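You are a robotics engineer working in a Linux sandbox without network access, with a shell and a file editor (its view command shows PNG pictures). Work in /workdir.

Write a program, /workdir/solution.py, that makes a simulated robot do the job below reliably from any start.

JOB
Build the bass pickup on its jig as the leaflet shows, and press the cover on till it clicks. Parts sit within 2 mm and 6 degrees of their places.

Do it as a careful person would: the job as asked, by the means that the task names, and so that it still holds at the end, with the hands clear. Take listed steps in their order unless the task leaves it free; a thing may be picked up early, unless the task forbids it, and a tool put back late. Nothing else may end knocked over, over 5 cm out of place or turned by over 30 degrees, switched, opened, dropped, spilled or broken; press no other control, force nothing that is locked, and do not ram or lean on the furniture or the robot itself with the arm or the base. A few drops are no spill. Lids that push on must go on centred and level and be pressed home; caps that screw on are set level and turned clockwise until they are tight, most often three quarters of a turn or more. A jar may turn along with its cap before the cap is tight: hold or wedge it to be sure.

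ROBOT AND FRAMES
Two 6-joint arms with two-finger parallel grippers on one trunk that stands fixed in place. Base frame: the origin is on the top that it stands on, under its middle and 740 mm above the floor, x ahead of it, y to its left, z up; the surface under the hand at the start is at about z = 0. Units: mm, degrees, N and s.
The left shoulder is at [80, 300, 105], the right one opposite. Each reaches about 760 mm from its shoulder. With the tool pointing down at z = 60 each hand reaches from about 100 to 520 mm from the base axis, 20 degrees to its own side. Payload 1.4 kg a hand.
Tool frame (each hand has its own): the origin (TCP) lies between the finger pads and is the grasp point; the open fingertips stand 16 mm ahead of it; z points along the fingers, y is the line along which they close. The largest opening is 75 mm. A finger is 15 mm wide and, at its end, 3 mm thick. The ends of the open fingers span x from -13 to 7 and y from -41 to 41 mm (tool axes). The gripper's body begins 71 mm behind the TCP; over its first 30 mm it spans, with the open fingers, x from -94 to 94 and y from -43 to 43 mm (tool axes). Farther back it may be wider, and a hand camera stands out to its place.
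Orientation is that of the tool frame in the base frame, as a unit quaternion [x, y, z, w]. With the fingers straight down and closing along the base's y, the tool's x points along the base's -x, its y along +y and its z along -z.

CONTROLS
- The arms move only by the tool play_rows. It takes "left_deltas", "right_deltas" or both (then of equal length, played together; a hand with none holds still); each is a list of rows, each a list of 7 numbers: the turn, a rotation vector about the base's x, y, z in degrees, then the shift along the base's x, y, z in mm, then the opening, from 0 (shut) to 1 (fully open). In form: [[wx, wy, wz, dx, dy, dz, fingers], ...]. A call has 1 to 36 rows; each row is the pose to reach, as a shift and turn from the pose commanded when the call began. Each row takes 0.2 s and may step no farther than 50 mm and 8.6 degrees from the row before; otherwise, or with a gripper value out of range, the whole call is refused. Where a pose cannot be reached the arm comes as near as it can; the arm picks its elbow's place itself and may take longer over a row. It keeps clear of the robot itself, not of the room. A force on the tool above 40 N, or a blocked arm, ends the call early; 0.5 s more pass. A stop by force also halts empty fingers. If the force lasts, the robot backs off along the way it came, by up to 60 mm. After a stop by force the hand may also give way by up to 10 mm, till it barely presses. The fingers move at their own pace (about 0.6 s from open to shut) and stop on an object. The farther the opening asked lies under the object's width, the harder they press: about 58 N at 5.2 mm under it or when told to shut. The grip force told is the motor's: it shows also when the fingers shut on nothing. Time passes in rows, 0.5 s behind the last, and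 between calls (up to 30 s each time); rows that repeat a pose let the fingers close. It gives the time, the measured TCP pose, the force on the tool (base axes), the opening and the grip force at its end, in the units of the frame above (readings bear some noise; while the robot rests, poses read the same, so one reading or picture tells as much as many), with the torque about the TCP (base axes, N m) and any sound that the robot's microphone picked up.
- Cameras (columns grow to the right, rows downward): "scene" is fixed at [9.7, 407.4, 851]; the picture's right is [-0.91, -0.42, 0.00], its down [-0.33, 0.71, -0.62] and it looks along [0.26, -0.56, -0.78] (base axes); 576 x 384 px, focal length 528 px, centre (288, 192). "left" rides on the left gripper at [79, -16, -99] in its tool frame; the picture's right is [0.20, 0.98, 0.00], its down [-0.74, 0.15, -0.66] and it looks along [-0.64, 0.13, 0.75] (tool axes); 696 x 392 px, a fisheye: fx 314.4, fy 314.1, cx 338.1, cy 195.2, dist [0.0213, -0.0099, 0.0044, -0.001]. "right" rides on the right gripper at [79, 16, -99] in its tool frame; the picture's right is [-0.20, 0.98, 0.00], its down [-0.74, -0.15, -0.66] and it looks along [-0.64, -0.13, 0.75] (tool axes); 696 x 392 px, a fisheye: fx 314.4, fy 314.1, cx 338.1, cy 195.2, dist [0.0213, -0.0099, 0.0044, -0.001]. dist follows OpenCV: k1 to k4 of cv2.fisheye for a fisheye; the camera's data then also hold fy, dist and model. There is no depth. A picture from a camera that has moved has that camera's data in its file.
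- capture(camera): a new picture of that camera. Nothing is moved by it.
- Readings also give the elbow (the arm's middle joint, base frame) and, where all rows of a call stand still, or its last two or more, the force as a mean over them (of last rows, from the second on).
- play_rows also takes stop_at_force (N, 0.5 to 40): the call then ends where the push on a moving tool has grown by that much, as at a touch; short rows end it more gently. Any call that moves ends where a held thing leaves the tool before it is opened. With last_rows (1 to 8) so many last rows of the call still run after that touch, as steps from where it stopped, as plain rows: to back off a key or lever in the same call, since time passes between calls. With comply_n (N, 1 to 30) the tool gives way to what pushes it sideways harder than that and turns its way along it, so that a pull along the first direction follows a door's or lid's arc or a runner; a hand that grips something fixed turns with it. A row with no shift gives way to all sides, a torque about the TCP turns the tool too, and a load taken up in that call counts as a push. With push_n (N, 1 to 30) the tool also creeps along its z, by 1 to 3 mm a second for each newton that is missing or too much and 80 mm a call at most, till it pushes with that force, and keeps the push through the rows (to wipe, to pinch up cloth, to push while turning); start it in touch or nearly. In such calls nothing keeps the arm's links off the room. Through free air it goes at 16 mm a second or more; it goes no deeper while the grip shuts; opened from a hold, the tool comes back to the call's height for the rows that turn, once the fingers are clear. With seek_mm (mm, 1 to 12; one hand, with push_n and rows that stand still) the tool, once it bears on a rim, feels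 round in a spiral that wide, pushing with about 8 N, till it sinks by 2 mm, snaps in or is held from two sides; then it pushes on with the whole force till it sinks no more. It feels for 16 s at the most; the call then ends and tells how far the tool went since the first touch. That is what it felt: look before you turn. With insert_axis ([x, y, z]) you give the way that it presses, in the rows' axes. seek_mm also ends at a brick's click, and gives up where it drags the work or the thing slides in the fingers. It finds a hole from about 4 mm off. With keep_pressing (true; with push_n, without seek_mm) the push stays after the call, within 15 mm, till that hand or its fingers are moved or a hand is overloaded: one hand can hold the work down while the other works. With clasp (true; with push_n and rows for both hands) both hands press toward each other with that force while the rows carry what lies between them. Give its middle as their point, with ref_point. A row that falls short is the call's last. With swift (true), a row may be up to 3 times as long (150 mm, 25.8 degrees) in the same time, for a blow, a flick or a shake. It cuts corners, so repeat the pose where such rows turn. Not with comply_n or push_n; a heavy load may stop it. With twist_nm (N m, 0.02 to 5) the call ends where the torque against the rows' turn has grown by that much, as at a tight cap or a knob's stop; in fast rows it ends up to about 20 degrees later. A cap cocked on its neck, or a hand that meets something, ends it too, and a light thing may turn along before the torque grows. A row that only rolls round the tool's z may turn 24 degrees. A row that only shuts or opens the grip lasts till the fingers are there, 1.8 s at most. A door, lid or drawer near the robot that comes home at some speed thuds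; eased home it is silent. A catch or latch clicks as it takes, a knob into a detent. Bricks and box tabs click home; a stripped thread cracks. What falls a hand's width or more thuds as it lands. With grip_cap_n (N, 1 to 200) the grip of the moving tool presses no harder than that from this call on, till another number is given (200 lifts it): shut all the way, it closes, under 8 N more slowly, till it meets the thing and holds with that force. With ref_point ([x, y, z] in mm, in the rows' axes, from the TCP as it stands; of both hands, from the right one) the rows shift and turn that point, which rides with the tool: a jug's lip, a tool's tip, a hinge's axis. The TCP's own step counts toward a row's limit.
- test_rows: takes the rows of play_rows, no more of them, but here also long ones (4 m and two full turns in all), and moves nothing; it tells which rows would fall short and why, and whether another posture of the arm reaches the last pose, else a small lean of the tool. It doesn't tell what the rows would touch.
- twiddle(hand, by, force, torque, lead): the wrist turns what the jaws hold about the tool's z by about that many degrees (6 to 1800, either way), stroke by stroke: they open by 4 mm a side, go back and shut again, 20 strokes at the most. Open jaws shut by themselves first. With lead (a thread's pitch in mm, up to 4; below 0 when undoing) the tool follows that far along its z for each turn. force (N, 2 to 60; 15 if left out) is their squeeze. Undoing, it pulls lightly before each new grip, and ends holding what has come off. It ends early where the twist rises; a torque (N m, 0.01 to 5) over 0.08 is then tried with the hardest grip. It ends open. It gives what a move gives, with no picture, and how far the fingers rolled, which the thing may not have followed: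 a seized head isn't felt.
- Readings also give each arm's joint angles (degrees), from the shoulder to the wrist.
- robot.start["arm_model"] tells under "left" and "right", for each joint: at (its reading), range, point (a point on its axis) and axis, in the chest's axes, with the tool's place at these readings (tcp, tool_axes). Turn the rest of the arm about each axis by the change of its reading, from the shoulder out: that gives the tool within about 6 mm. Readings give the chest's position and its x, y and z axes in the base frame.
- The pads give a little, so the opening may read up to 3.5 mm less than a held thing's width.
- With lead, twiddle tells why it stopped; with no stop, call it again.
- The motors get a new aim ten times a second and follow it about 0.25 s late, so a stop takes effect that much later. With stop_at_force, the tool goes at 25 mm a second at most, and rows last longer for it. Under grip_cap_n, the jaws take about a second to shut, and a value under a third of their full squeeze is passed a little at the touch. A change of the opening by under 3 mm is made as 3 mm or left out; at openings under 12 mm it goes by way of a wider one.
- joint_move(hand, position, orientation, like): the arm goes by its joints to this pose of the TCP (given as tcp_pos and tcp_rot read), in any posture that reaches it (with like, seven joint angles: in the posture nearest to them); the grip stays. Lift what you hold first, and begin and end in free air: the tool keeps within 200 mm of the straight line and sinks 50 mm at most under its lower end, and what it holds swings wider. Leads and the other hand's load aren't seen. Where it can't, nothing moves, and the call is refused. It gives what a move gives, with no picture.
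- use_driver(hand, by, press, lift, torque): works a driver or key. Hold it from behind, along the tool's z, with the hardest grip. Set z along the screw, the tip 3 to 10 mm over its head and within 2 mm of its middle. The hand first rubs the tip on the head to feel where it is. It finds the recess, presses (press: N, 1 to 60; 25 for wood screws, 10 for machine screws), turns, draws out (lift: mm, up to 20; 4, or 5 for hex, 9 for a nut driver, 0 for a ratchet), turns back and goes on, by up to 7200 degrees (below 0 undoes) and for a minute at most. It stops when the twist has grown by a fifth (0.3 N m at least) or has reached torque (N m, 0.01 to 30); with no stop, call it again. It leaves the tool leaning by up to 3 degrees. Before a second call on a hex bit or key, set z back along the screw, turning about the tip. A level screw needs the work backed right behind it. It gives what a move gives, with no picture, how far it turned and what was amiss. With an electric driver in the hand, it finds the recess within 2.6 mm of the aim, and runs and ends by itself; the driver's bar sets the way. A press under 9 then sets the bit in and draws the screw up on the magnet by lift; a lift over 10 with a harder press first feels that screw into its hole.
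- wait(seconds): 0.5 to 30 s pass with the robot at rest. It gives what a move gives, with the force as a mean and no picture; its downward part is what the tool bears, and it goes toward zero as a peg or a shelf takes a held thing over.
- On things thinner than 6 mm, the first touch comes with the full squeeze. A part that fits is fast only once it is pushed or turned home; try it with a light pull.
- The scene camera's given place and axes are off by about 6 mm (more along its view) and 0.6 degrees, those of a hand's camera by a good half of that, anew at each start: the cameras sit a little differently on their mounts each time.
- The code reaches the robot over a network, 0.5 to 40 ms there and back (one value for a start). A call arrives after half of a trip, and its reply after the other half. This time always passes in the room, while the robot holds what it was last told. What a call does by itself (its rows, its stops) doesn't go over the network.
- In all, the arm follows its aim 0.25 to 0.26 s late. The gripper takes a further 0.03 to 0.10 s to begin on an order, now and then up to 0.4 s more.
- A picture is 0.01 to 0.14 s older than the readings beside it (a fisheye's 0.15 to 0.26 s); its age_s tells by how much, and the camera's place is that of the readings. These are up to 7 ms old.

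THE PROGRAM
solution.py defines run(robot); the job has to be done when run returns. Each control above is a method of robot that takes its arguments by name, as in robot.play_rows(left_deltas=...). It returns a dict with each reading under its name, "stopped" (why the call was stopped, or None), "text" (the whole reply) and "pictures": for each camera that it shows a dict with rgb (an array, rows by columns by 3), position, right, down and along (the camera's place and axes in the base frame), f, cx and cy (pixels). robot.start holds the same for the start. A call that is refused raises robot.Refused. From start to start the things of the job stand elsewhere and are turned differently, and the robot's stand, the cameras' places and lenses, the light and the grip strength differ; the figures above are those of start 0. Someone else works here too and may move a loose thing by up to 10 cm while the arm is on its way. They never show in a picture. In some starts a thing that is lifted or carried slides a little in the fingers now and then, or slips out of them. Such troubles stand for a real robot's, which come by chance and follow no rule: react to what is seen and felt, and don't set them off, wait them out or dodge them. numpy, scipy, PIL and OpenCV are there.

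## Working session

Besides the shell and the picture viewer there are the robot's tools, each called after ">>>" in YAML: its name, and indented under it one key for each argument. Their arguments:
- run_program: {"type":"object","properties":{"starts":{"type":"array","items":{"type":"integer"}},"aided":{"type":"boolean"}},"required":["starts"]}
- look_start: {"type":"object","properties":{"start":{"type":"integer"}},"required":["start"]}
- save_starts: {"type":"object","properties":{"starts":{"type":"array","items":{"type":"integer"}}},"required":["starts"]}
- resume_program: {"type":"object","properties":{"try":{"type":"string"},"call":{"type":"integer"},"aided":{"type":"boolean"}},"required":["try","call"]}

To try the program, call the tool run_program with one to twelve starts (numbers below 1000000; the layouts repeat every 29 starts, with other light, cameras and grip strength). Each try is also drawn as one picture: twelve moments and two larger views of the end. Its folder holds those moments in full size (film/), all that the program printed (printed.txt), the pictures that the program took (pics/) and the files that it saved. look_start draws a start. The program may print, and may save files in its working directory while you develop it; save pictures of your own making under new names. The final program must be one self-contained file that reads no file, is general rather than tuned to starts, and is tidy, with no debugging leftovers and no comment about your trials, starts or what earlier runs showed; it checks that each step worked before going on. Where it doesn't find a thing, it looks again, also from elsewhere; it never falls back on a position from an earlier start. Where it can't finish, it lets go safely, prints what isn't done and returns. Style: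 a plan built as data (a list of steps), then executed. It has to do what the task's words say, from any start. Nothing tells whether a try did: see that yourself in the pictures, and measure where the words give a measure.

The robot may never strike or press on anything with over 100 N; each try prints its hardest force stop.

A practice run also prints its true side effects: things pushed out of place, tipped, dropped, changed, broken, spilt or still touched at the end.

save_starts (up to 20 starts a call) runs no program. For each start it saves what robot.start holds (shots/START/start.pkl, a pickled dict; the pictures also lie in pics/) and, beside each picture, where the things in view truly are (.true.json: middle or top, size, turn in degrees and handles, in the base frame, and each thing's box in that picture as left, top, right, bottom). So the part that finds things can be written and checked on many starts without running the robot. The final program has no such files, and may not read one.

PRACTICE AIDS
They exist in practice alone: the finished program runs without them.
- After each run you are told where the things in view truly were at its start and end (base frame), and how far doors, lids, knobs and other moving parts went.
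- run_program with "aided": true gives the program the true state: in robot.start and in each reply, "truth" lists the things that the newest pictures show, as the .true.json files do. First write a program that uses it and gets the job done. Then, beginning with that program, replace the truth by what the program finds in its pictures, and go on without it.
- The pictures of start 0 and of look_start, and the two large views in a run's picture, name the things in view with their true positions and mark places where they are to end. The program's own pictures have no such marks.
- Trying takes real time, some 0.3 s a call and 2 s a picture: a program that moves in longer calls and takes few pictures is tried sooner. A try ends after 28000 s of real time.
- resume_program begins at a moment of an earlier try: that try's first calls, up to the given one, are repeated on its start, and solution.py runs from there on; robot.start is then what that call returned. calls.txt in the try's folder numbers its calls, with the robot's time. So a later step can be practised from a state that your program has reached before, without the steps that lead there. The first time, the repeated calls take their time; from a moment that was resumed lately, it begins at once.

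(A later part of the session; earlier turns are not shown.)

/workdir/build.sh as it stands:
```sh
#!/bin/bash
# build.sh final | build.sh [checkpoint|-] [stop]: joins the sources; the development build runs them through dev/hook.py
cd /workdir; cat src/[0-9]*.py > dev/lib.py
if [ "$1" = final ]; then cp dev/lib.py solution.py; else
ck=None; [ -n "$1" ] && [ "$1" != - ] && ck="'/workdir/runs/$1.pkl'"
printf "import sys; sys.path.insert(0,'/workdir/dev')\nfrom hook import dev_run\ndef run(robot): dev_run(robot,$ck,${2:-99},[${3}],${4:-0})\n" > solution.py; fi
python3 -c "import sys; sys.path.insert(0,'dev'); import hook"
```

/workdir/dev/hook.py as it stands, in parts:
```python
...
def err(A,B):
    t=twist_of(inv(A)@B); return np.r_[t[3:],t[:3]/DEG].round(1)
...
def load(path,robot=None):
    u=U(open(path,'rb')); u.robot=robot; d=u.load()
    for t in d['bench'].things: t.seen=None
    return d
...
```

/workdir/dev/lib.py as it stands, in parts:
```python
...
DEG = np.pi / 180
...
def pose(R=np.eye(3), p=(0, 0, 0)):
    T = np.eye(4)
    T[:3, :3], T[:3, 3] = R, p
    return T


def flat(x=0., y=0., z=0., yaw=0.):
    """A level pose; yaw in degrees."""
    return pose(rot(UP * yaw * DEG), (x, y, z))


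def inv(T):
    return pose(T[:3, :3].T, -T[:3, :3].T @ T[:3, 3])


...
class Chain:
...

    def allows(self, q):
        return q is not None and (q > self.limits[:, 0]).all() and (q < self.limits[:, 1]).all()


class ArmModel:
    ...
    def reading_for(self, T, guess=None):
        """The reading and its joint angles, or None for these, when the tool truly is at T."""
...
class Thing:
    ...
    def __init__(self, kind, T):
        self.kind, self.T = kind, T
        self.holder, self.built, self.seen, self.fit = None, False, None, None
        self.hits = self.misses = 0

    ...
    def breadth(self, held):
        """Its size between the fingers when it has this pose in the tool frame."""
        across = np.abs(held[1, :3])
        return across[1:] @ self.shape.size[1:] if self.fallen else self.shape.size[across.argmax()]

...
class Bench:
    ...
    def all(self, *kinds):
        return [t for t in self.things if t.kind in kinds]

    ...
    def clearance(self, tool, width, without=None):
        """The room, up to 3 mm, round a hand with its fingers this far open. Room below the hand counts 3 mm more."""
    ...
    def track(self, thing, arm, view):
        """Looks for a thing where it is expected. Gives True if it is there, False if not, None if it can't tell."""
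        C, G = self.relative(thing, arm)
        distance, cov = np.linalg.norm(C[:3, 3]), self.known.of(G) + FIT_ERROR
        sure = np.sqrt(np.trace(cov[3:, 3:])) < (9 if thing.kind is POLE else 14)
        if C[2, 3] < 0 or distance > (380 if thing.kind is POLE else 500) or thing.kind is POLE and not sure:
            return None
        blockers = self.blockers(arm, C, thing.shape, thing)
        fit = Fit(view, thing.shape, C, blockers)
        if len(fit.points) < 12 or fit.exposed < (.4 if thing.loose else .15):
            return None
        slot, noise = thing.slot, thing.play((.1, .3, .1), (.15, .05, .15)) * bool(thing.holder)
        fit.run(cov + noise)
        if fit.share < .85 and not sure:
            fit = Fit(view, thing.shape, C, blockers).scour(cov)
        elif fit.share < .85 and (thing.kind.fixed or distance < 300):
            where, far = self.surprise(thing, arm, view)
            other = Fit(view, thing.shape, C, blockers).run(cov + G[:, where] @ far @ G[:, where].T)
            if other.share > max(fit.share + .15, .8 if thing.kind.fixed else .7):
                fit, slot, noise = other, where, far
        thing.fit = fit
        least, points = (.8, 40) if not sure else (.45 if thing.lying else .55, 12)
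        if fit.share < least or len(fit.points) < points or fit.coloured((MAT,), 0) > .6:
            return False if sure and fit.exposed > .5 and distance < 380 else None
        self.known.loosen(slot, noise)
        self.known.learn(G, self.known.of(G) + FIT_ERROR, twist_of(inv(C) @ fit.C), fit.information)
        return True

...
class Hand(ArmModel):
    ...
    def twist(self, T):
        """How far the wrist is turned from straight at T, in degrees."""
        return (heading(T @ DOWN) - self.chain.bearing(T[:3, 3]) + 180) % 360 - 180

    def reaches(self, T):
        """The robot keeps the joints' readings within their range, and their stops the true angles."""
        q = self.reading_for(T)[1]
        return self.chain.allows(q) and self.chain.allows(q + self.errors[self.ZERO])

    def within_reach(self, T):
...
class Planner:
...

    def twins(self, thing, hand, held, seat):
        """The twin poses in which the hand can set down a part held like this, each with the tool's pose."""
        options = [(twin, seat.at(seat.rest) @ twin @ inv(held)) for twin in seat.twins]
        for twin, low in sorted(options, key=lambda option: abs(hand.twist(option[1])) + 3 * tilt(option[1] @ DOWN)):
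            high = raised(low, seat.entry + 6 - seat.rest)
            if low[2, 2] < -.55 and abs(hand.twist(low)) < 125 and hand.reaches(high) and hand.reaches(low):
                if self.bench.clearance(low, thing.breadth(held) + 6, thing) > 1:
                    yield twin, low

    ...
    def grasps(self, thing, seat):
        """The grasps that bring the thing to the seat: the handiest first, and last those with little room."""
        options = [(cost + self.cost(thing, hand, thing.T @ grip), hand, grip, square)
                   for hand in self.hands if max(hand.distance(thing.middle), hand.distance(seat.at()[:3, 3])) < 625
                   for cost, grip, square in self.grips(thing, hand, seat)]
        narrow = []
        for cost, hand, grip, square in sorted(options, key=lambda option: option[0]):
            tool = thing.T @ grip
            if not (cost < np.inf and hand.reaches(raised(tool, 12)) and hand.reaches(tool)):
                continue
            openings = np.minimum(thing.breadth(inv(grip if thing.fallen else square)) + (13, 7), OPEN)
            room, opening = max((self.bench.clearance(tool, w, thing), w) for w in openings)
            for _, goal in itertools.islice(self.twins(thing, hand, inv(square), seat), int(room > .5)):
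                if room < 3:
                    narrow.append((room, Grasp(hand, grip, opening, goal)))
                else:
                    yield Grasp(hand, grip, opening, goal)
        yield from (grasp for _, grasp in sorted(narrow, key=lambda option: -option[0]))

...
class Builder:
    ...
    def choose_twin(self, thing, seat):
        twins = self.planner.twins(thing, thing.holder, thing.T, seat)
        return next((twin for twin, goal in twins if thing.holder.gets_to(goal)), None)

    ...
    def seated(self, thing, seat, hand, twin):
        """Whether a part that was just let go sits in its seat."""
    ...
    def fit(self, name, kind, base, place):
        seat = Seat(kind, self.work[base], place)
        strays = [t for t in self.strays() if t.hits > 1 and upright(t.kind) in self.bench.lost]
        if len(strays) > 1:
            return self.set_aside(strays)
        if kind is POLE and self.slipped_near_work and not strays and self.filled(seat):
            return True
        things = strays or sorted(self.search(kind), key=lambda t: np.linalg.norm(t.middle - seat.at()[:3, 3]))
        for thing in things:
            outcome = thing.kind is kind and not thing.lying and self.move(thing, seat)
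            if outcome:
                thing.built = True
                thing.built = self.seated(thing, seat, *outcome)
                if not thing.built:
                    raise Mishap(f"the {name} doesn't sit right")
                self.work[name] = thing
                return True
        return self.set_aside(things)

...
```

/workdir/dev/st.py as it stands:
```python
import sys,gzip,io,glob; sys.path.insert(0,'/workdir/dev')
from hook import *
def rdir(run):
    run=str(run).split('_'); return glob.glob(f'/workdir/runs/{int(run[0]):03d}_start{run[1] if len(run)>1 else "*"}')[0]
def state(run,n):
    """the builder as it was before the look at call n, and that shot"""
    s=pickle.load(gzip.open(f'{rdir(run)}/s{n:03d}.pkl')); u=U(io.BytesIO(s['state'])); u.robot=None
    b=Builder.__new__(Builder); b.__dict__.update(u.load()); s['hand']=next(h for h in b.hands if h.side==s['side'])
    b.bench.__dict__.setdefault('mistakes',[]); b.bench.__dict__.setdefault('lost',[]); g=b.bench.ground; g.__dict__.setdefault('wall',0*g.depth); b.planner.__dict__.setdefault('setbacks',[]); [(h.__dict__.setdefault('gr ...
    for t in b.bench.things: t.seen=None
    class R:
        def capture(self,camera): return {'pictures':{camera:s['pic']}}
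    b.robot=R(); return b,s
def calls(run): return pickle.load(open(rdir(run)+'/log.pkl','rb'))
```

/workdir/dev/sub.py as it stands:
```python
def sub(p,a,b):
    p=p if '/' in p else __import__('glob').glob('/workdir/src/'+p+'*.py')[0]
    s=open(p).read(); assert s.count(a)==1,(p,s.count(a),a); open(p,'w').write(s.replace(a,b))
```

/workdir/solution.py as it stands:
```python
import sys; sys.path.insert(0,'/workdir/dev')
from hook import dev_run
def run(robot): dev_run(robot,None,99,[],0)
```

```bash
cd /workdir; cat > tmp/drift.py <<'E'
import sys; sys.path.insert(0,'dev')
from st import *
np.set_printoptions(precision=1,suppress=True,linewidth=200)
for d in sorted(sum((glob.glob(f'runs/{a}*') for a in sys.argv[1:]),[])):
    worst={}
    for p in glob.glob(d+'/c[0-9]*.pkl'):
        w=load(p)['work']
        for name,base,place in(('base plate','jig',flat(z=20.2)),('first coil','base plate',flat(0,15,9.1)),('second coil','base plate',flat(0,-15,9.1))):
            if name in w:
                e=min((err(w[base].T@place@flat(yaw=y),w[name].T) for y in(0,180)),key=lambda e:abs(e[3:]).max())
                worst[name]=np.maximum(worst.get(name,0),[abs(e[:2]).max(),abs(e[2]),abs(e[3:5]).max(),abs(e[5])])
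    print(d[5:],*worst.values())
E
python3 tmp/drift.py 029 032
```

```text
029_start12 [0.4 0.4 3.5 0.2] [0.4 1.  3.5 0.1] [0.4 0.9 3.2 0.1]
029_start24 [0.6 0.4 2.8 0.2] [0.6 0.5 2.7 0.3] [0.6 1.  2.8 0.2]
029_start25 [0.4 0.4 2.8 0.2] [0.6 1.  3.  0.2] [0.4 0.6 2.8 0.2]
029_start26 [2.4 0.8 2.4 0.3] [3.  0.5 2.  0.4] [2.6 1.3 2.6 0.3]
029_start27 [0.7 0.3 3.5 0.2] [0.5 1.2 3.4 0.1] [0.4 0.6 3.6 0.1]
029_start28 [0.7 0.3 1.2 0.3] [0.7 0.7 1.2 0.1] [0.6 0.3 1.3 0.3]
029_start30 [0.7 0.7 3.6 0.4] [0.6 1.1 3.1 0.4] [0.8 1.2 3.7 0.3]
029_start33 [0.5 0.4 2.7 0.1] [0.6 0.5 2.3 0.2] [0.5 1.  2.9 0.3]
029_start35 [0.5 0.3 3.2 0.3] [0.6 0.8 3.1 0.3] [0.6 0.9 3.3 0.4]
029_start37 [0.6 0.3 3.9 0.3] [0.2 1.1 4.  0.3] [0.5 1.  3.7 0.3]
029_start40 [0.4 0.9 3.2 0.3] [0.5 1.  3.3 0.2] [0.6 0.9 3.1 0.2]
029_start46 [0.6 0.7 2.3 0.1] [0.6 1.  2.4 0.2] [0.4 0.4 2.3 0.1]
032_start113 [0.4 0.7 3.  0.1] [1.1 0.4 2.7 0.1] [0.9 1.4 3.2 0.3]
032_start114 [0.3 0.6 2.5 0.1] [0.3 1.2 2.2 0.1] [0.3 0.7 2.5 0.1]
032_start115 [0.5 0.5 0.5 0.3] [0.5 0.4 0.6 0.3] [0.4 0.6 0.5 0.3]
032_start116 [0.4 0.7 3.1 0.4] [0.7 0.8 2.7 0.4] [0.6 0.9 3.2 0.6]
032_start117 [0.7 0.5 2.6 0.3] [0.3 0.5 2.4 0.2] [0.4 0.9 2.6 0.2]
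032_start118 [0.4 0.4 0.5 0.2] [0.2 0.6 0.3 0.2] [0.6 0.4 0.4 0.3]
032_start119 [0.5 0.4 0.8 0.4] [0.3 0.7 0.7 0.5] [0.4 0.6 0.9 0.5]
032_start120 [0.6 0.2 2.8 0.1] [0.5 0.7 2.6 0.1] [0.3 1.1 3.1 0.1]
032_start121 [0.6 0.5 2.  0.3] [0.3 0.6 2.  0.2] [0.4 0.7 2.1 0.3]
032_start133 [0.3 0.3 0.5 0. ] [0.2 0.4 0.6 0.3] [0.2 0.1 0.5 0.3]
032_start134 [0.5 1.  3.8 0.2] [0.5 1.3 3.4 0.1] [0.5 0.9 3.7 0.3]
032_start136 [0.4 0.6 3.7 0.2] [0.4 1.1 3.5 0.1] [0.3 1.3 4.  0.1]
```

```bash
cd /workdir; cat > tmp/drift2.py <<'E'
import sys; sys.path.insert(0,'dev')
from st import *
for d in sorted(sum((glob.glob(f'runs/{a}*') for a in sys.argv[1:]),[])):
    out=[]
    for p in sorted(glob.glob(d+'/c[0-9]*.pkl'),key=lambda p:int(p.split('/c')[-1][:-4])):
        w=load(p)['work']
        if 'base plate' in w:
            e=min((err(w['jig'].T@flat(z=20.2)@flat(yaw=y),w['base plate'].T) for y in(0,180)),key=lambda e:abs(e[3:]).max()); out.append(f'{abs(e[3:5]).max():.1f}')
    print(d[5:],*out)
E
python3 tmp/drift2.py 032 029_start26
```

```text
029_start26 0.2 0.1 0.1 0.4 0.4 0.4 1.0 1.2 0.1 0.3 1.7 2.4 2.4 2.4
032_start113 0.4 0.2 0.2 0.2 0.2 0.2 0.3 2.2 1.4 1.6 2.7 3.0 3.0 3.0
032_start114 0.2 0.1 0.2 0.2 0.3 1.3 1.3 2.5 1.4 0.7 0.6 0.6 0.6 0.6
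032_start115 0.3 0.3 0.3 0.2 0.3 0.3 0.3 0.3 0.4 0.4 0.5 0.5 0.3 0.3
032_start116 0.3 0.2 0.2 0.3 1.6 3.1 2.8 3.0 2.9 0.9 0.8 0.7 0.7 0.7
032_start117 0.6 0.5 0.3 2.0 1.9 2.6 2.5 2.1 1.8 1.8 0.5 0.6 0.6 0.6
032_start118 0.5 0.2 0.1 0.2 0.2 0.2 0.2 0.2 0.2 0.2 0.2 0.2 0.2 0.2
032_start119 0.5 0.3 0.3 0.3 0.4 0.4 0.4 0.4 0.4 0.4 0.4 0.8 0.1 0.1
032_start120 0.2 0.2 0.3 0.3 2.7 2.5 2.8 2.8 1.0 1.6 1.6 1.6 1.6 1.6
032_start121 0.5 0.3 0.0 0.0 0.8 2.0 1.8 1.9 1.7 0.3 0.3 0.3 0.3 0.3
032_start133 0.1 0.1 0.2 0.2 0.2 0.2 0.3 0.3 0.4 0.4 0.5 0.5 0.5 0.5
032_start134 0.2 0.2 0.2 1.2 1.2 3.4 3.8 3.4 2.0 2.7 2.7 2.5 2.5 2.5
032_start136 0.4 0.1 0.1 0.1 0.1 0.2 0.2 2.7 2.5 2.8 3.6 3.7 3.7 3.7
```

```bash
cd /workdir; cat > tmp/e.py <<'E'
import sys; sys.path.insert(0,'/workdir/dev')
from sub import sub
sub('40','''    def allows(self, q):
        return q is not None and (q > self.limits[:, 0]).all() and (q < self.limits[:, 1]).all()
''','''    def allows(self, q, spare):
        return q is not None and (q > self.limits[:, 0] + spare).all() and (q < self.limits[:, 1] - spare).all()
''')
sub('60','''    def reaches(self, T):
        """The robot keeps the joints' readings within their range, and their stops the true angles."""
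        q = self.reading_for(T)[1]
        return self.chain.allows(q) and self.chain.allows(q + self.errors[self.ZERO])
''','''    def reaches(self, T, spare=0.):
        """The robot keeps the joints' readings within their range, and their stops the true angles."""
        q = self.reading_for(T)[1]
        return self.chain.allows(q, spare * DEG) and self.chain.allows(q + self.errors[self.ZERO], spare * DEG)
''')
sub('70','''    def twins(self, thing, hand, held, seat):
        """The twin poses in which the hand can set down a part held like this, each with the tool's pose."""
''','''    def twins(self, thing, hand, held, seat, spare):
        """The twin poses in which the hand can set down a part held like this, each with the tool's pose.

        A plan asks for some degrees and a little room to spare, as the part never sits in the fingers quite as planned.
        """
''')
sub('70','''            if low[2, 2] < -.55 and abs(hand.twist(low)) < 125 and hand.reaches(high) and hand.reaches(low):
                if self.bench.clearance(low, thing.breadth(held) + 6, thing) > 1:
''','''            if low[2, 2] < -.55 and abs(hand.twist(low)) < 125 and all(hand.reaches(T, spare) for T in (high, low)):
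                if self.bench.clearance(low, thing.breadth(held) + 6, thing) > 1 + spare / 4:
''')
sub('70',"self.twins(thing, hand, inv(square), seat), int","self.twins(thing, hand, inv(square), seat, 1.5), int")
sub('70',"self.planner.twins(thing, thing.holder, thing.T, seat)","self.planner.twins(thing, thing.holder, thing.T, seat, -1.5)")
sub('50','''        self.holder, self.built, self.seen, self.fit = None, False, None, None
''','''        self.holder, self.seen, self.fit = None, None, None
        self.built = self.sits = False    # it has been put in its seat; it has been seen to sit there
''')
sub('50',"        elif fit.share < .85 and (thing.kind.fixed or distance < 300):","        elif fit.share < .85 and not thing.sits and (thing.kind.fixed or distance < 300):")
sub('70','''                thing.built = self.seated(thing, seat, *outcome)
''','''                thing.built = thing.sits = self.seated(thing, seat, *outcome)
''')
E
python3 tmp/e.py; ./build.sh - 99; awk 'length>120{print FILENAME":"FNR": "length}' src/*.py
```

```text
(no output)
```

>>> run_program:
  starts: [134,117,136,122,123,124,125,126,127,128,129,130]
  aided: true

```text
start 134: the program ran to its end; ended at 917 s after 748 calls; force stops 0; side effects: none; picture: runs/033_start134/film.png
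truly, at the start (base frame, mm): brass base plate middle [247.0, 212.0, 19.0], turned 120.0 degrees; alnico bar middle [336.0, 141.0, 8.0], turned -98.0 degrees; wound coil middle [126.0, -139.0, 6.0], turned -75.0 degrees; wound coil middle [386.0, -222.0, 6.0], turned 33.0 degrees; pole piece middle [162.0, -31.0, 11.0], turned -46.0 degrees; pole piece middle [374.0, -299.0, 11.0], turned -176.0 degrees; pole piece middle [256.0, -5.0, 11.0], turned 56.0 degrees; pole piece middle [166.0, -335.0, 11.0], turned 22.0 degrees; pole piece middle [400.0, 55.0, 11.0], turned 167.0 degrees; pole piece middle [257.0, -71.0, 11.0], turned 105.0 degrees; pole piece middle [220.0, -80.0, 11.0], turned -162.0 degrees; pole piece middle [291.0, 0.0, 20.0], turned 145.0 degrees; pickup cover middle [424.0, -1.0, 11.0], turned -174.0 degrees; knurled post nut middle [398.0, -385.0, 5.0], turned 90.0 degrees; knurled post nut middle [458.0, -385.0, 5.0], turned 90.0 degrees; brass saddle middle [318.0, -385.0, 8.0], turned -79.0 degrees
truly, at the end (base frame, mm): brass base plate middle [328.0, -50.0, 29.0], turned 90.0 degrees; alnico bar middle [328.0, -50.0, 26.0], turned -90.0 degrees; wound coil middle [343.0, -50.0, 35.0], turned -90.0 degrees; wound coil middle [314.0, -49.0, 35.0], turned 90.0 degrees; pole piece middle [343.0, -60.0, 34.0], turned -73.0 degrees; pole piece middle [313.0, -59.0, 34.0], turned 36.0 degrees; pole piece middle [314.0, -78.0, 34.0], turned 94.0 degrees; pole piece middle [314.0, -40.0, 34.0], turned -162.0 degrees; pole piece middle [314.0, -21.0, 34.0], turned 146.0 degrees; pickup cover middle [328.0, -50.0, 33.0], turned -90.0 degrees; brass saddle middle [258.0, -445.0, 8.0], turned -84.0 degrees; brass saddle middle [258.0, -385.0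, 8.0], turned -99.0 degrees; brass saddle middle [318.0, -445.0, 8.0], turned -94.0 degrees; brass saddle middle [318.0, -385.0, 8.0], turned -79.0 degrees; knurled post nut middle [398.0, -385.0, 5.0], turned 90.0 degrees; bridge bar middle [438.0, -445.0, 5.0], turned -90.0 degrees
748 The pickup is built and its cover has clicked.

start 117: the program ran to its end; ended at 602 s after 540 calls; force stops 0; side effects: none; picture: runs/033_start117/film.png
truly, at the start (base frame, mm): brass base plate middle [210.0, -174.0, 19.0], turned -84.0 degrees; alnico bar middle [358.0, 35.0, 18.0], turned -90.0 degrees; wound coil middle [185.0, -193.0, 6.0], turned -4.0 degrees; wound coil middle [414.0, -186.0, 6.0], turned 156.0 degrees; pole piece middle [389.0, -362.0, 11.0], turned 153.0 degrees; pole piece middle [457.0, -71.0, 11.0], turned 144.0 degrees; pole piece middle [420.0, -21.0, 11.0], turned 159.0 degrees; pole piece middle [354.0, -257.0, 11.0], turned 114.0 degrees; pole piece middle [385.0, -236.0, 11.0], turned -27.0 degrees; pole piece middle [276.0, -228.0, 11.0], turned -128.0 degrees; pole piece middle [342.0, -322.0, 11.0], turned -151.0 degrees; pole piece middle [268.0, -194.0, 11.0], turned -6.0 degrees; pickup cover middle [302.0, 157.0, 11.0], turned 22.0 degrees; knurled post nut middle [398.0, -485.0, 5.0], turned 90.0 degrees; knurled post nut middle [458.0, -485.0, 5.0], turned 90.0 degrees; brass saddle middle [318.0, -485.0, 8.0], turned -79.0 degrees
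truly, at the end (base frame, mm): brass base plate middle [328.0, -150.0, 29.0], turned -90.0 degrees; alnico bar middle [328.0, -150.0, 26.0], turned -90.0 degrees; wound coil middle [313.0, -150.0, 35.0], turned -90.0 degrees; pole piece middle [343.0, -179.0, 34.0], turned -172.0 degrees; pole piece middle [343.0, -122.0, 34.0], turned 74.0 degrees; pole piece middle [343.0, -141.0, 34.0], turned 81.0 degrees; pole piece middle [313.0, -178.0, 34.0], turned 124.0 degrees; pole piece middle [313.0, -159.0, 34.0], turned -5.0 degrees; pole piece middle [313.0, -141.0, 34.0], turned -115.0 degrees; pole piece middle [343.0, -160.0, 34.0], turned -105.0 degrees; pole piece middle [313.0, -122.0, 34.0], turned -23.0 degrees; pickup cover middle [328.0, -150.0, 33.0], turned 90.0 degrees; brass saddle middle [258.0, -485.0, 8.0], turned -99.0 degrees; brass saddle middle [318.0, -485.0, 8.0], turned -79.0 degrees; brass saddle middle [258.0, -545.0, 8.0], turned -84.0 degrees; brass saddle middle [318.0, -545.0, 8.0], turned -94.0 degrees
540 The pickup is built and its cover has clicked.

start 136: the program ran to its end; ended at 722 s after 686 calls; force stops 0; side effects: none; picture: runs/033_start136/film.png
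truly, at the start (base frame, mm): brass base plate middle [245.0, 461.0, 26.0], turned -82.0 degrees; alnico bar middle [308.0, 435.0, 18.0], turned -90.0 degrees; wound coil middle [461.0, 287.0, 6.0], turned -75.0 degrees; wound coil middle [377.0, 14.0, 6.0], turned -32.0 degrees; pole piece middle [371.0, 350.0, 11.0], turned 130.0 degrees; pole piece middle [275.0, 150.0, 11.0], turned 148.0 degrees; pole piece middle [198.0, 357.0, 11.0], turned 109.0 degrees; pole piece middle [125.0, 122.0, 11.0], turned -80.0 degrees; pole piece middle [160.0, 305.0, 11.0], turned 37.0 degrees; pole piece middle [75.0, 61.0, 11.0], turned -5.0 degrees; pole piece middle [266.0, 321.0, 20.0], turned -144.0 degrees; pole piece middle [121.0, 203.0, 11.0], turned -29.0 degrees; pickup cover middle [358.0, 151.0, 11.0], turned 43.0 degrees; red bass body middle [333.0, -424.0, 32.0], turned -90.0 degrees; bridge leaflet middle [592.0, -280.0, 133.0], turned -90.0 degrees; bridge bar middle [388.0, -145.0, 5.0], turned -90.0 degrees
truly, at the end (base frame, mm): brass base plate middle [278.0, 250.0, 29.0], turned -90.0 degrees; wound coil middle [263.0, 250.0, 35.0], turned -90.0 degrees; wound coil middle [293.0, 250.0, 35.0], turned -90.0 degrees; pole piece middle [293.0, 222.0, 34.0], turned 106.0 degrees; pole piece middle [263.0, 222.0, 34.0], turned 172.0 degrees; pole piece middle [263.0, 279.0, 34.0], turned 35.0 degrees; pole piece middle [293.0, 260.0, 34.0], turned -21.0 degrees; pole piece middle [263.0, 241.0, 34.0], turned 40.0 degrees; pole piece middle [293.0, 279.0, 34.0], turned 34.0 degrees; pole piece middle [263.0, 260.0, 34.0], turned -167.0 degrees; pole piece middle [293.0, 241.0, 34.0], turned -47.0 degrees; pickup cover middle [278.0, 250.0, 33.0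], turned -90.0 degrees; red bass body middle [333.0, -424.0, 32.0], turned -90.0 degrees; brass saddle middle [208.0, -85.0, 8.0], turned -99.0 degrees; brass saddle middle [268.0, -85.0, 8.0], turned -79.0 degrees; bridge leaflet middle [592.0, -280.0, 133.0], turned -90.0 degrees
686 The pickup is built and its cover has clicked.

start 122: the program ran to its end; ended at 723 s after 608 calls; force stops 0; side effects: none; picture: runs/033_start122/film.png
truly, at the start (base frame, mm): brass base plate middle [362.0, 190.0, 9.0], turned -92.0 degrees; alnico bar middle [290.0, 186.0, 8.0], turned -91.0 degrees; wound coil middle [183.0, -51.0, 6.0], turned 10.0 degrees; wound coil middle [364.0, -237.0, 6.0], turned 95.0 degrees; pole piece middle [308.0, -154.0, 11.0], turned -90.0 degrees; pole piece middle [462.0, -253.0, 11.0], turned -60.0 degrees; pole piece middle [415.0, -235.0, 11.0], turned -83.0 degrees; pickup cover middle [395.0, 15.0, 11.0], turned -37.0 degrees; knurled post nut middle [408.0, -335.0, 5.0], turned 90.0 degrees; knurled post nut middle [348.0, -335.0, 5.0], turned 90.0 degrees; bridge bar middle [388.0, -395.0, 5.0], turned -90.0 degrees; brass saddle middle [268.0, -335.0, 8.0], turned -79.0 degrees; brass saddle middle [268.0, -395.0, 8.0], turned -94.0 degrees; brass saddle middle [208.0, -335.0, 8.0], turned -99.0 degrees; brass saddle middle [208.0, -395.0, 8.0], turned -84.0 degrees; bridge leaflet middle [592.0, -530.0, 133.0], turned -90.0 degrees
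truly, at the end (base frame, mm): brass base plate middle [278.0, 0.0, 29.0], turned -90.0 degrees; alnico bar middle [278.0, 1.0, 26.0], turned 90.0 degrees; wound coil middle [263.0, 0.0, 35.0], turned 90.0 degrees; wound coil middle [293.0, 1.0, 35.0], turned 90.0 degrees; pole piece middle [293.0, -9.0, 34.0], turned -22.0 degrees; pole piece middle [263.0, -28.0, 34.0], turned -27.0 degrees; pole piece middle [263.0, 10.0, 34.0], turned 51.0 degrees; pole piece middle [293.0, -28.0, 34.0], turned -75.0 degrees; pole piece middle [263.0, 29.0, 34.0], turned 49.0 degrees; pole piece middle [263.0, -9.0, 34.0], turned 47.0 degrees; pickup cover middle [278.0, 0.0, 33.0], turned -90.0 degrees; brass saddle middle [208.0, -395.0, 8.0], turned -84.0 degrees; brass saddle middle [268.0, -395.0, 8.0], turned -94.0 degrees; brass saddle middle [208.0, -335.0, 8.0], turned -99.0 degrees; brass saddle middle [268.0, -335.0, 8.0], turned -79.0 degrees; knurled post nut middle [348.0, -335.0, 5.0], turned 90.0 degrees
608 The pickup is built and its cover has clicked.

start 123: the program ran to its end; ended at 705 s after 595 calls; force stops 0; side effects: none; picture: runs/033_start123/film.png
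truly, at the start (base frame, mm): brass base plate middle [218.0, 79.0, 19.0], turned -31.0 degrees; alnico bar middle [334.0, 46.0, 8.0], turned -82.0 degrees; wound coil middle [419.0, -305.0, 6.0], turned 13.0 degrees; wound coil middle [172.0, -98.0, 6.0], turned -32.0 degrees; pole piece middle [213.0, -225.0, 11.0], turned -97.0 degrees; pole piece middle [417.0, -35.0, 11.0], turned 1.0 degrees; pole piece middle [466.0, -103.0, 11.0], turned -36.0 degrees; pole piece middle [256.0, -121.0, 11.0], turned -178.0 degrees; pole piece middle [302.0, -161.0, 20.0], turned -69.0 degrees; pole piece middle [254.0, -175.0, 11.0], turned -72.0 degrees; pole piece middle [335.0, -455.0, 11.0], turned 170.0 degrees; pole piece middle [437.0, -162.0, 11.0], turned 155.0 degrees; pickup cover middle [406.0, 141.0, 11.0], turned 102.0 degrees; knurled post nut middle [398.0, -485.0, 5.0], turned 90.0 degrees; knurled post nut middle [458.0, -485.0, 5.0], turned 90.0 degrees; brass saddle middle [318.0, -485.0, 8.0], turned -79.0 degrees
truly, at the end (base frame, mm): brass base plate middle [328.0, -150.0, 29.0], turned -90.0 degrees; pole piece middle [312.0, -178.0, 34.0], turned -93.0 degrees; pole piece middle [342.0, -141.0, 34.0], turned -11.0 degrees; pole piece middle [343.0, -160.0, 34.0], turned -69.0 degrees; pole piece middle [313.0, -122.0, 34.0], turned -172.0 degrees; pole piece middle [313.0, -160.0, 34.0], turned -71.0 degrees; pole piece middle [313.0, -141.0, 34.0], turned -76.0 degrees; pole piece middle [343.0, -122.0, 34.0], turned -127.0 degrees; pole piece middle [343.0, -179.0, 34.0], turned 170.0 degrees; pickup cover middle [328.0, -150.0, 33.0], turned 90.0 degrees; brass saddle middle [258.0, -485.0, 8.0], turned -99.0 degrees; brass saddle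 middle [258.0, -545.0, 8.0], turned -84.0 degrees; brass saddle middle [318.0, -485.0, 8.0], turned -79.0 degrees; brass saddle middle [318.0, -545.0, 8.0], turned -94.0 degrees; knurled post nut middle [398.0, -485.0, 5.0], turned 90.0 degrees; bridge bar middle [438.0, -545.0, 5.0], turned -90.0 degrees
595 The pickup is built and its cover has clicked.

start 124: the program ran to its end; ended at 653 s after 571 calls; force stops 0; side effects: none; picture: runs/033_start124/film.png
truly, at the start (base frame, mm): brass base plate middle [268.0, 384.0, 21.0], turned -94.0 degrees; alnico bar middle [308.0, 435.0, 18.0], turned -90.0 degrees; wound coil middle [349.0, 43.0, 6.0], turned -30.0 degrees; wound coil middle [107.0, 80.0, 6.0], turned 90.0 degrees; pole piece middle [171.0, 141.0, 11.0], turned -134.0 degrees; pole piece middle [189.0, 182.0, 11.0], turned 25.0 degrees; pole piece middle [209.0, 332.0, 11.0], turned 20.0 degrees; pole piece middle [151.0, 22.0, 11.0], turned 93.0 degrees; pole piece middle [246.0, 227.0, 20.0], turned -26.0 degrees; pole piece middle [299.0, -18.0, 11.0], turned -40.0 degrees; pickup cover middle [384.0, 241.0, 11.0], turned -2.0 degrees; red bass body middle [333.0, -424.0, 32.0], turned -90.0 degrees; pickup leaflet middle [582.0, 280.0, 133.0], turned -90.0 degrees; bridge leaflet middle [592.0, -280.0, 133.0], turned -90.0 degrees; bridge bar middle [388.0, -145.0, 5.0], turned -90.0 degrees; brass saddle middle [268.0, -145.0, 8.0], turned -94.0 degrees
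truly, at the end (base frame, mm): brass base plate middle [278.0, 250.0, 29.0], turned 90.0 degrees; wound coil middle [293.0, 250.0, 35.0], turned -90.0 degrees; wound coil middle [263.0, 250.0, 35.0], turned 90.0 degrees; pole piece middle [293.0, 279.0, 34.0], turned -75.0 degrees; pole piece middle [293.0, 241.0, 34.0], turned 60.0 degrees; pole piece middle [293.0, 260.0, 34.0], turned -34.0 degrees; pole piece middle [263.0, 240.0, 34.0], turned 145.0 degrees; pole piece middle [263.0, 221.0, 34.0], turned 56.0 degrees; pole piece middle [293.0, 222.0, 34.0], turned -16.0 degrees; pole piece middle [263.0, 259.0, 34.0], turned -48.0 degrees; pole piece middle [263.0, 278.0, 34.0], turned 15.0 degrees; pickup cover middle [278.0, 250.0, 33.0], turned -91.0 degrees; red bass body middle [333.0, -424.0, 32.0], turned -90.0 degrees; brass saddle middle [208.0, -145.0, 8.0], turned -84.0 degrees; brass saddle middle [208.0, -85.0, 8.0], turned -99.0 degrees; bridge bar middle [388.0, -145.0, 5.0], turned -90.0 degrees
571 The pickup is built and its cover has clicked.

start 125: the program ran to its end; ended at 811 s after 710 calls; force stops 0; side effects: none; picture: runs/033_start125/film.png
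truly, at the start (base frame, mm): brass base plate middle [408.0, 40.0, 21.0], turned 148.0 degrees; alnico bar middle [332.0, 249.0, 8.0], turned -84.0 degrees; wound coil middle [425.0, 26.0, 6.0], turned -35.0 degrees; wound coil middle [401.0, -94.0, 6.0], turned 172.0 degrees; pole piece middle [464.0, -246.0, 11.0], turned -170.0 degrees; pole piece middle [300.0, 56.0, 20.0], turned 79.0 degrees; pole piece middle [300.0, 111.0, 20.0], turned 11.0 degrees; pole piece middle [349.0, -168.0, 11.0], turned 44.0 degrees; pole piece middle [476.0, -135.0, 11.0], turned 180.0 degrees; pickup cover middle [458.0, 220.0, 11.0], turned 23.0 degrees; knurled post nut middle [398.0, -285.0, 5.0], turned 90.0 degrees; knurled post nut middle [458.0, -285.0, 5.0], turned 90.0 degrees; bridge bar middle [438.0, -345.0, 5.0], turned -90.0 degrees; brass saddle middle [318.0, -285.0, 8.0], turned -79.0 degrees; brass saddle middle [318.0, -345.0, 8.0], turned -94.0 degrees; brass saddle middle [258.0, -285.0, 8.0], turned -99.0 degrees
truly, at the end (base frame, mm): brass base plate middle [328.0, 50.0, 29.0], turned 90.0 degrees; wound coil middle [313.0, 49.0, 35.0], turned -90.0 degrees; wound coil middle [343.0, 49.0, 35.0], turned -90.0 degrees; pole piece middle [343.0, 40.0, 34.0], turned -69.0 degrees; pole piece middle [313.0, 21.0, 34.0], turned 77.0 degrees; pole piece middle [313.0, 40.0, 34.0], turned 8.0 degrees; pole piece middle [313.0, 78.0, 34.0], turned -102.0 degrees; pole piece middle [343.0, 21.0, 34.0], turned 147.0 degrees; pole piece middle [343.0, 78.0, 34.0], turned 66.0 degrees; pole piece middle [343.0, 59.0, 34.0], turned 101.0 degrees; pole piece middle [313.0, 59.0, 34.0], turned -78.0 degrees; pickup cover middle [328.0, 50.0, 33.0], turned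 -90.0 degrees; brass saddle middle [258.0, -345.0, 8.0], turned -84.0 degrees; brass saddle middle [318.0, -345.0, 8.0], turned -94.0 degrees; brass saddle middle [258.0, -285.0, 8.0], turned -99.0 degrees; brass saddle middle [318.0, -285.0, 8.0], turned -79.0 degrees
710 The pickup is built and its cover has clicked.

start 126: the program ran to its end; ended at 824 s after 723 calls; force stops 0; side effects: pu pole1 is still touched; picture: runs/033_start126/film.png
truly, at the start (base frame, mm): brass base plate middle [223.0, 195.0, 12.0], turned -131.0 degrees; alnico bar middle [358.0, 135.0, 18.0], turned -90.0 degrees; wound coil middle [239.0, -46.0, 6.0], turned -177.0 degrees; wound coil middle [451.0, -115.0, 6.0], turned -9.0 degrees; pole piece middle [239.0, 62.0, 11.0], turned 153.0 degrees; pole piece middle [216.0, 9.0, 11.0], turned 42.0 degrees; pole piece middle [454.0, -160.0, 11.0], turned -80.0 degrees; pole piece middle [413.0, -38.0, 11.0], turned 139.0 degrees; pole piece middle [457.0, -219.0, 11.0], turned -15.0 degrees; pole piece middle [302.0, -106.0, 20.0], turned -132.0 degrees; pole piece middle [191.0, -126.0, 11.0], turned -25.0 degrees; pole piece middle [331.0, -230.0, 11.0], turned -167.0 degrees; pickup cover middle [447.0, 122.0, 11.0], turned 58.0 degrees; knurled post nut middle [398.0, -385.0, 5.0], turned 90.0 degrees; knurled post nut middle [458.0, -385.0, 5.0], turned 90.0 degrees; brass saddle middle [318.0, -385.0, 8.0], turned -79.0 degrees
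truly, at the end (base frame, mm): brass base plate middle [328.0, -50.0, 29.0], turned 90.0 degrees; alnico bar middle [328.0, -50.0, 26.0], turned -90.0 degrees; wound coil middle [343.0, -50.0, 35.0], turned -90.0 degrees; wound coil middle [313.0, -50.0, 35.0], turned 90.0 degrees; pole piece middle [343.0, -39.0, 61.0], turned 77.0 degrees; pole piece middle [344.0, -40.0, 34.0], turned 124.0 degrees; pole piece middle [244.0, -74.0, 11.0], turned -49.0 degrees; pole piece middle [457.0, -219.0, 11.0], turned -15.0 degrees; pole piece middle [191.0, -126.0, 11.0], turned -25.0 degrees; pole piece middle [331.0, -230.0, 11.0], turned -167.0 degrees; pickup cover middle [447.0, 122.0, 11.0], turned 58.0 degrees; brass saddle middle [258.0, -445.0, 8.0], turned -84.0 degrees; brass saddle middle [258.0, -385.0, 8.0], turned -99.0 degrees; brass saddle middle [318.0, -445.0, 8.0], turned -94.0 degrees; brass saddle middle [318.0, -385.0, 8.0], turned -79.0 degrees; knurled post nut middle [398.0, -385.0, 5.0], turned 90.0 degrees
CRASH TimeoutError('step too long')

start 127: the program ran to its end; ended at 737 s after 654 calls; force stops 0; side effects: none; picture: runs/033_start127/film.png
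truly, at the start (base frame, mm): brass base plate middle [216.0, 356.0, 12.0], turned -102.0 degrees; alnico bar middle [341.0, 393.0, 8.0], turned -90.0 degrees; wound coil middle [397.0, 59.0, 6.0], turned 63.0 degrees; wound coil middle [427.0, -64.0, 6.0], turned -145.0 degrees; pole piece middle [417.0, 274.0, 11.0], turned 31.0 degrees; pole piece middle [221.0, 139.0, 11.0], turned -152.0 degrees; pole piece middle [244.0, 190.0, 11.0], turned 151.0 degrees; pole piece middle [407.0, 167.0, 11.0], turned -180.0 degrees; pole piece middle [310.0, 107.0, 5.0], turned -180.0 degrees; pole piece middle [441.0, 203.0, 11.0], turned -123.0 degrees; pole piece middle [154.0, 66.0, 11.0], turned 162.0 degrees; pole piece middle [208.0, 227.0, 11.0], turned -38.0 degrees; pickup cover middle [422.0, 441.0, 11.0], turned -73.0 degrees; bridge bar middle [438.0, -195.0, 5.0], turned -90.0 degrees; brass saddle middle [318.0, -195.0, 8.0], turned -94.0 degrees; red bass body middle [383.0, -474.0, 32.0], turned -90.0 degrees
truly, at the end (base frame, mm): brass base plate middle [328.0, 200.0, 29.0], turned 90.0 degrees; wound coil middle [343.0, 201.0, 35.0], turned 90.0 degrees; wound coil middle [313.0, 201.0, 35.0], turned -90.0 degrees; pole piece middle [343.0, 210.0, 34.0], turned 27.0 degrees; pole piece middle [313.0, 172.0, 34.0], turned -116.0 degrees; pole piece middle [343.0, 229.0, 34.0], turned 169.0 degrees; pole piece middle [343.0, 172.0, 34.0], turned 177.0 degrees; pole piece middle [313.0, 229.0, 34.0], turned -109.0 degrees; pole piece middle [343.0, 191.0, 34.0], turned -134.0 degrees; pole piece middle [313.0, 210.0, 34.0], turned -147.0 degrees; pole piece middle [313.0, 191.0, 34.0], turned -34.0 degrees; pickup cover middle [328.0, 200.0,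 33.0], turned -90.0 degrees; red bass body middle [383.0, -474.0, 32.0], turned -90.0 degrees; brass saddle middle [258.0, -195.0, 8.0], turned -84.0 degrees; brass saddle middle [318.0, -195.0, 8.0], turned -94.0 degrees; brass saddle middle [258.0, -135.0, 8.0], turned -99.0 degrees
654 The pickup is built and its cover has clicked.

start 128: the program ran to its end; ended at 662 s after 572 calls; force stops 0; side effects: none; picture: runs/033_start128/film.png
truly, at the start (base frame, mm): brass base plate middle [249.0, 471.0, 21.0], turned -111.0 degrees; alnico bar middle [358.0, 485.0, 18.0], turned -90.0 degrees; wound coil middle [468.0, 226.0, 6.0], turned -9.0 degrees; wound coil middle [422.0, 328.0, 6.0], turned 114.0 degrees; pole piece middle [214.0, 368.0, 11.0], turned 118.0 degrees; pole piece middle [234.0, 239.0, 11.0], turned -2.0 degrees; pole piece middle [334.0, 406.0, 11.0], turned -11.0 degrees; pole piece middle [427.0, 406.0, 11.0], turned -95.0 degrees; pole piece middle [238.0, 274.0, 11.0], turned 174.0 degrees; pole piece middle [185.0, 223.0, 11.0], turned 127.0 degrees; pole piece middle [544.0, 67.0, 11.0], turned -88.0 degrees; pole piece middle [459.0, 169.0, 11.0], turned -78.0 degrees; pickup cover middle [441.0, 508.0, 11.0], turned -94.0 degrees; red bass body middle [383.0, -374.0, 32.0], turned -90.0 degrees; bridge bar middle [438.0, -95.0, 5.0], turned -90.0 degrees; pickup leaflet middle [642.0, 315.0, 133.0], turned -90.0 degrees
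truly, at the end (base frame, mm): brass base plate middle [328.0, 300.0, 29.0], turned -90.0 degrees; wound coil middle [343.0, 300.0, 35.0], turned 90.0 degrees; wound coil middle [313.0, 300.0, 35.0], turned -90.0 degrees; pole piece middle [343.0, 310.0, 34.0], turned 86.0 degrees; pole piece middle [313.0, 291.0, 34.0], turned 7.0 degrees; pole piece middle [313.0, 328.0, 34.0], turned -29.0 degrees; pole piece middle [343.0, 329.0, 34.0], turned -107.0 degrees; pole piece middle [313.0, 309.0, 34.0], turned -169.0 degrees; pole piece middle [313.0, 272.0, 34.0], turned 121.0 degrees; pole piece middle [343.0, 272.0, 34.0], turned -111.0 degrees; pole piece middle [343.0, 291.0, 34.0], turned -64.0 degrees; pickup cover middle [328.0, 300.0, 33.0], turned -91.0 degrees; red bass body middle [383.0, -374.0, 32.0], turned -90.0 degrees
572 The pickup is built and its cover has clicked.

start 129: the program ran to its end; ended at 653 s after 577 calls; force stops 0; side effects: none; picture: runs/033_start129/film.png
truly, at the start (base frame, mm): brass base plate middle [388.0, 88.0, 15.0], turned 95.0 degrees; alnico bar middle [358.0, 335.0, 18.0], turned -90.0 degrees; wound coil middle [483.0, 241.0, 6.0], turned -82.0 degrees; wound coil middle [383.0, -134.0, 6.0], turned 177.0 degrees; pole piece middle [283.0, 253.0, 11.0], turned -38.0 degrees; pole piece middle [214.0, -79.0, 11.0], turned 88.0 degrees; pole piece middle [237.0, -146.0, 11.0], turned 150.0 degrees; pole piece middle [262.0, 71.0, 11.0], turned 42.0 degrees; pole piece middle [271.0, 159.0, 11.0], turned 43.0 degrees; pole piece middle [235.0, 134.0, 11.0], turned -63.0 degrees; pole piece middle [394.0, 206.0, 11.0], turned 83.0 degrees; pole piece middle [190.0, 129.0, 11.0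], turned 97.0 degrees; pickup cover middle [208.0, 241.0, 11.0], turned -52.0 degrees; bridge bar middle [438.0, -245.0, 5.0], turned -90.0 degrees; brass saddle middle [318.0, -245.0, 8.0], turned -94.0 degrees; knurled post nut middle [398.0, -185.0, 5.0], turned 90.0 degrees
truly, at the end (base frame, mm): brass base plate middle [328.0, 150.0, 29.0], turned 90.0 degrees; wound coil middle [313.0, 150.0, 35.0], turned -90.0 degrees; wound coil middle [343.0, 150.0, 35.0], turned 90.0 degrees; pole piece middle [313.0, 179.0, 34.0], turned -57.0 degrees; pole piece middle [343.0, 160.0, 34.0], turned 130.0 degrees; pole piece middle [343.0, 179.0, 34.0], turned 113.0 degrees; pole piece middle [343.0, 122.0, 34.0], turned 57.0 degrees; pole piece middle [313.0, 122.0, 34.0], turned 104.0 degrees; pole piece middle [313.0, 141.0, 34.0], turned -49.0 degrees; pole piece middle [313.0, 160.0, 34.0], turned 65.0 degrees; pole piece middle [343.0, 141.0, 34.0], turned 147.0 degrees; pickup cover middle [328.0, 150.0, 33.0], turned -90.0 degrees; red bass body middle [383.0, -524.0, 32.0], turned -90.0 degrees; brass saddle middle [258.0, -245.0, 8.0], turned -84.0 degrees; brass saddle middle [318.0, -245.0, 8.0], turned -94.0 degrees; brass saddle middle [258.0, -185.0, 8.0], turned -99.0 degrees
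577 The pickup is built and its cover has clicked.

start 130: the program ran to its end; ended at 847 s after 693 calls; force stops 0; side effects: none; picture: runs/033_start130/film.png
truly, at the start (base frame, mm): brass base plate middle [185.0, -90.0, 16.0], turned 111.0 degrees; alnico bar middle [358.0, 135.0, 18.0], turned -90.0 degrees; wound coil middle [186.0, -153.0, 6.0], turned -148.0 degrees; wound coil middle [481.0, 22.0, 6.0], turned 83.0 degrees; pole piece middle [389.0, -149.0, 11.0], turned -148.0 degrees; pole piece middle [383.0, -266.0, 11.0], turned -13.0 degrees; pole piece middle [399.0, -51.0, 11.0], turned 18.0 degrees; pole piece middle [425.0, 24.0, 11.0], turned -11.0 degrees; pole piece middle [135.0, -301.0, 11.0], turned 11.0 degrees; pole piece middle [347.0, -158.0, 11.0], turned -118.0 degrees; pole piece middle [357.0, -39.0, 20.0], turned -21.0 degrees; pole piece middle [472.0, -322.0, 11.0], turned 61.0 degrees; pickup cover middle [197.0, 148.0, 11.0], turned 115.0 degrees; knurled post nut middle [398.0, -385.0, 5.0], turned 90.0 degrees; knurled post nut middle [458.0, -385.0, 5.0], turned 90.0 degrees; brass saddle middle [318.0, -385.0, 8.0], turned -79.0 degrees
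truly, at the end (base frame, mm): brass base plate middle [328.0, -50.0, 29.0], turned 90.0 degrees; wound coil middle [313.0, -50.0, 35.0], turned -90.0 degrees; wound coil middle [343.0, -49.0, 35.0], turned 90.0 degrees; pole piece middle [343.0, -78.0, 34.0], turned -142.0 degrees; pole piece middle [343.0, -59.0, 34.0], turned 32.0 degrees; pole piece middle [313.0, -59.0, 34.0], turned 30.0 degrees; pole piece middle [313.0, -21.0, 34.0], turned 56.0 degrees; pole piece middle [343.0, -21.0, 34.0], turned 158.0 degrees; pole piece middle [313.0, -40.0, 34.0], turned -87.0 degrees; pole piece middle [313.0, -78.0, 34.0], turned -30.0 degrees; pole piece middle [343.0, -40.0, 34.0], turned 161.0 degrees; pickup cover middle [328.0, -50.0, 33.0], turned 90.0 degrees; brass saddle middle [258.0, -445.0, 8.0], turned -84.0 degrees; brass saddle middle [258.0, -385.0, 8.0], turned -99.0 degrees; brass saddle middle [318.0, -445.0, 8.0], turned -94.0 degrees; brass saddle middle [318.0, -385.0, 8.0], turned -79.0 degrees
693 The pickup is built and its cover has clicked.
```

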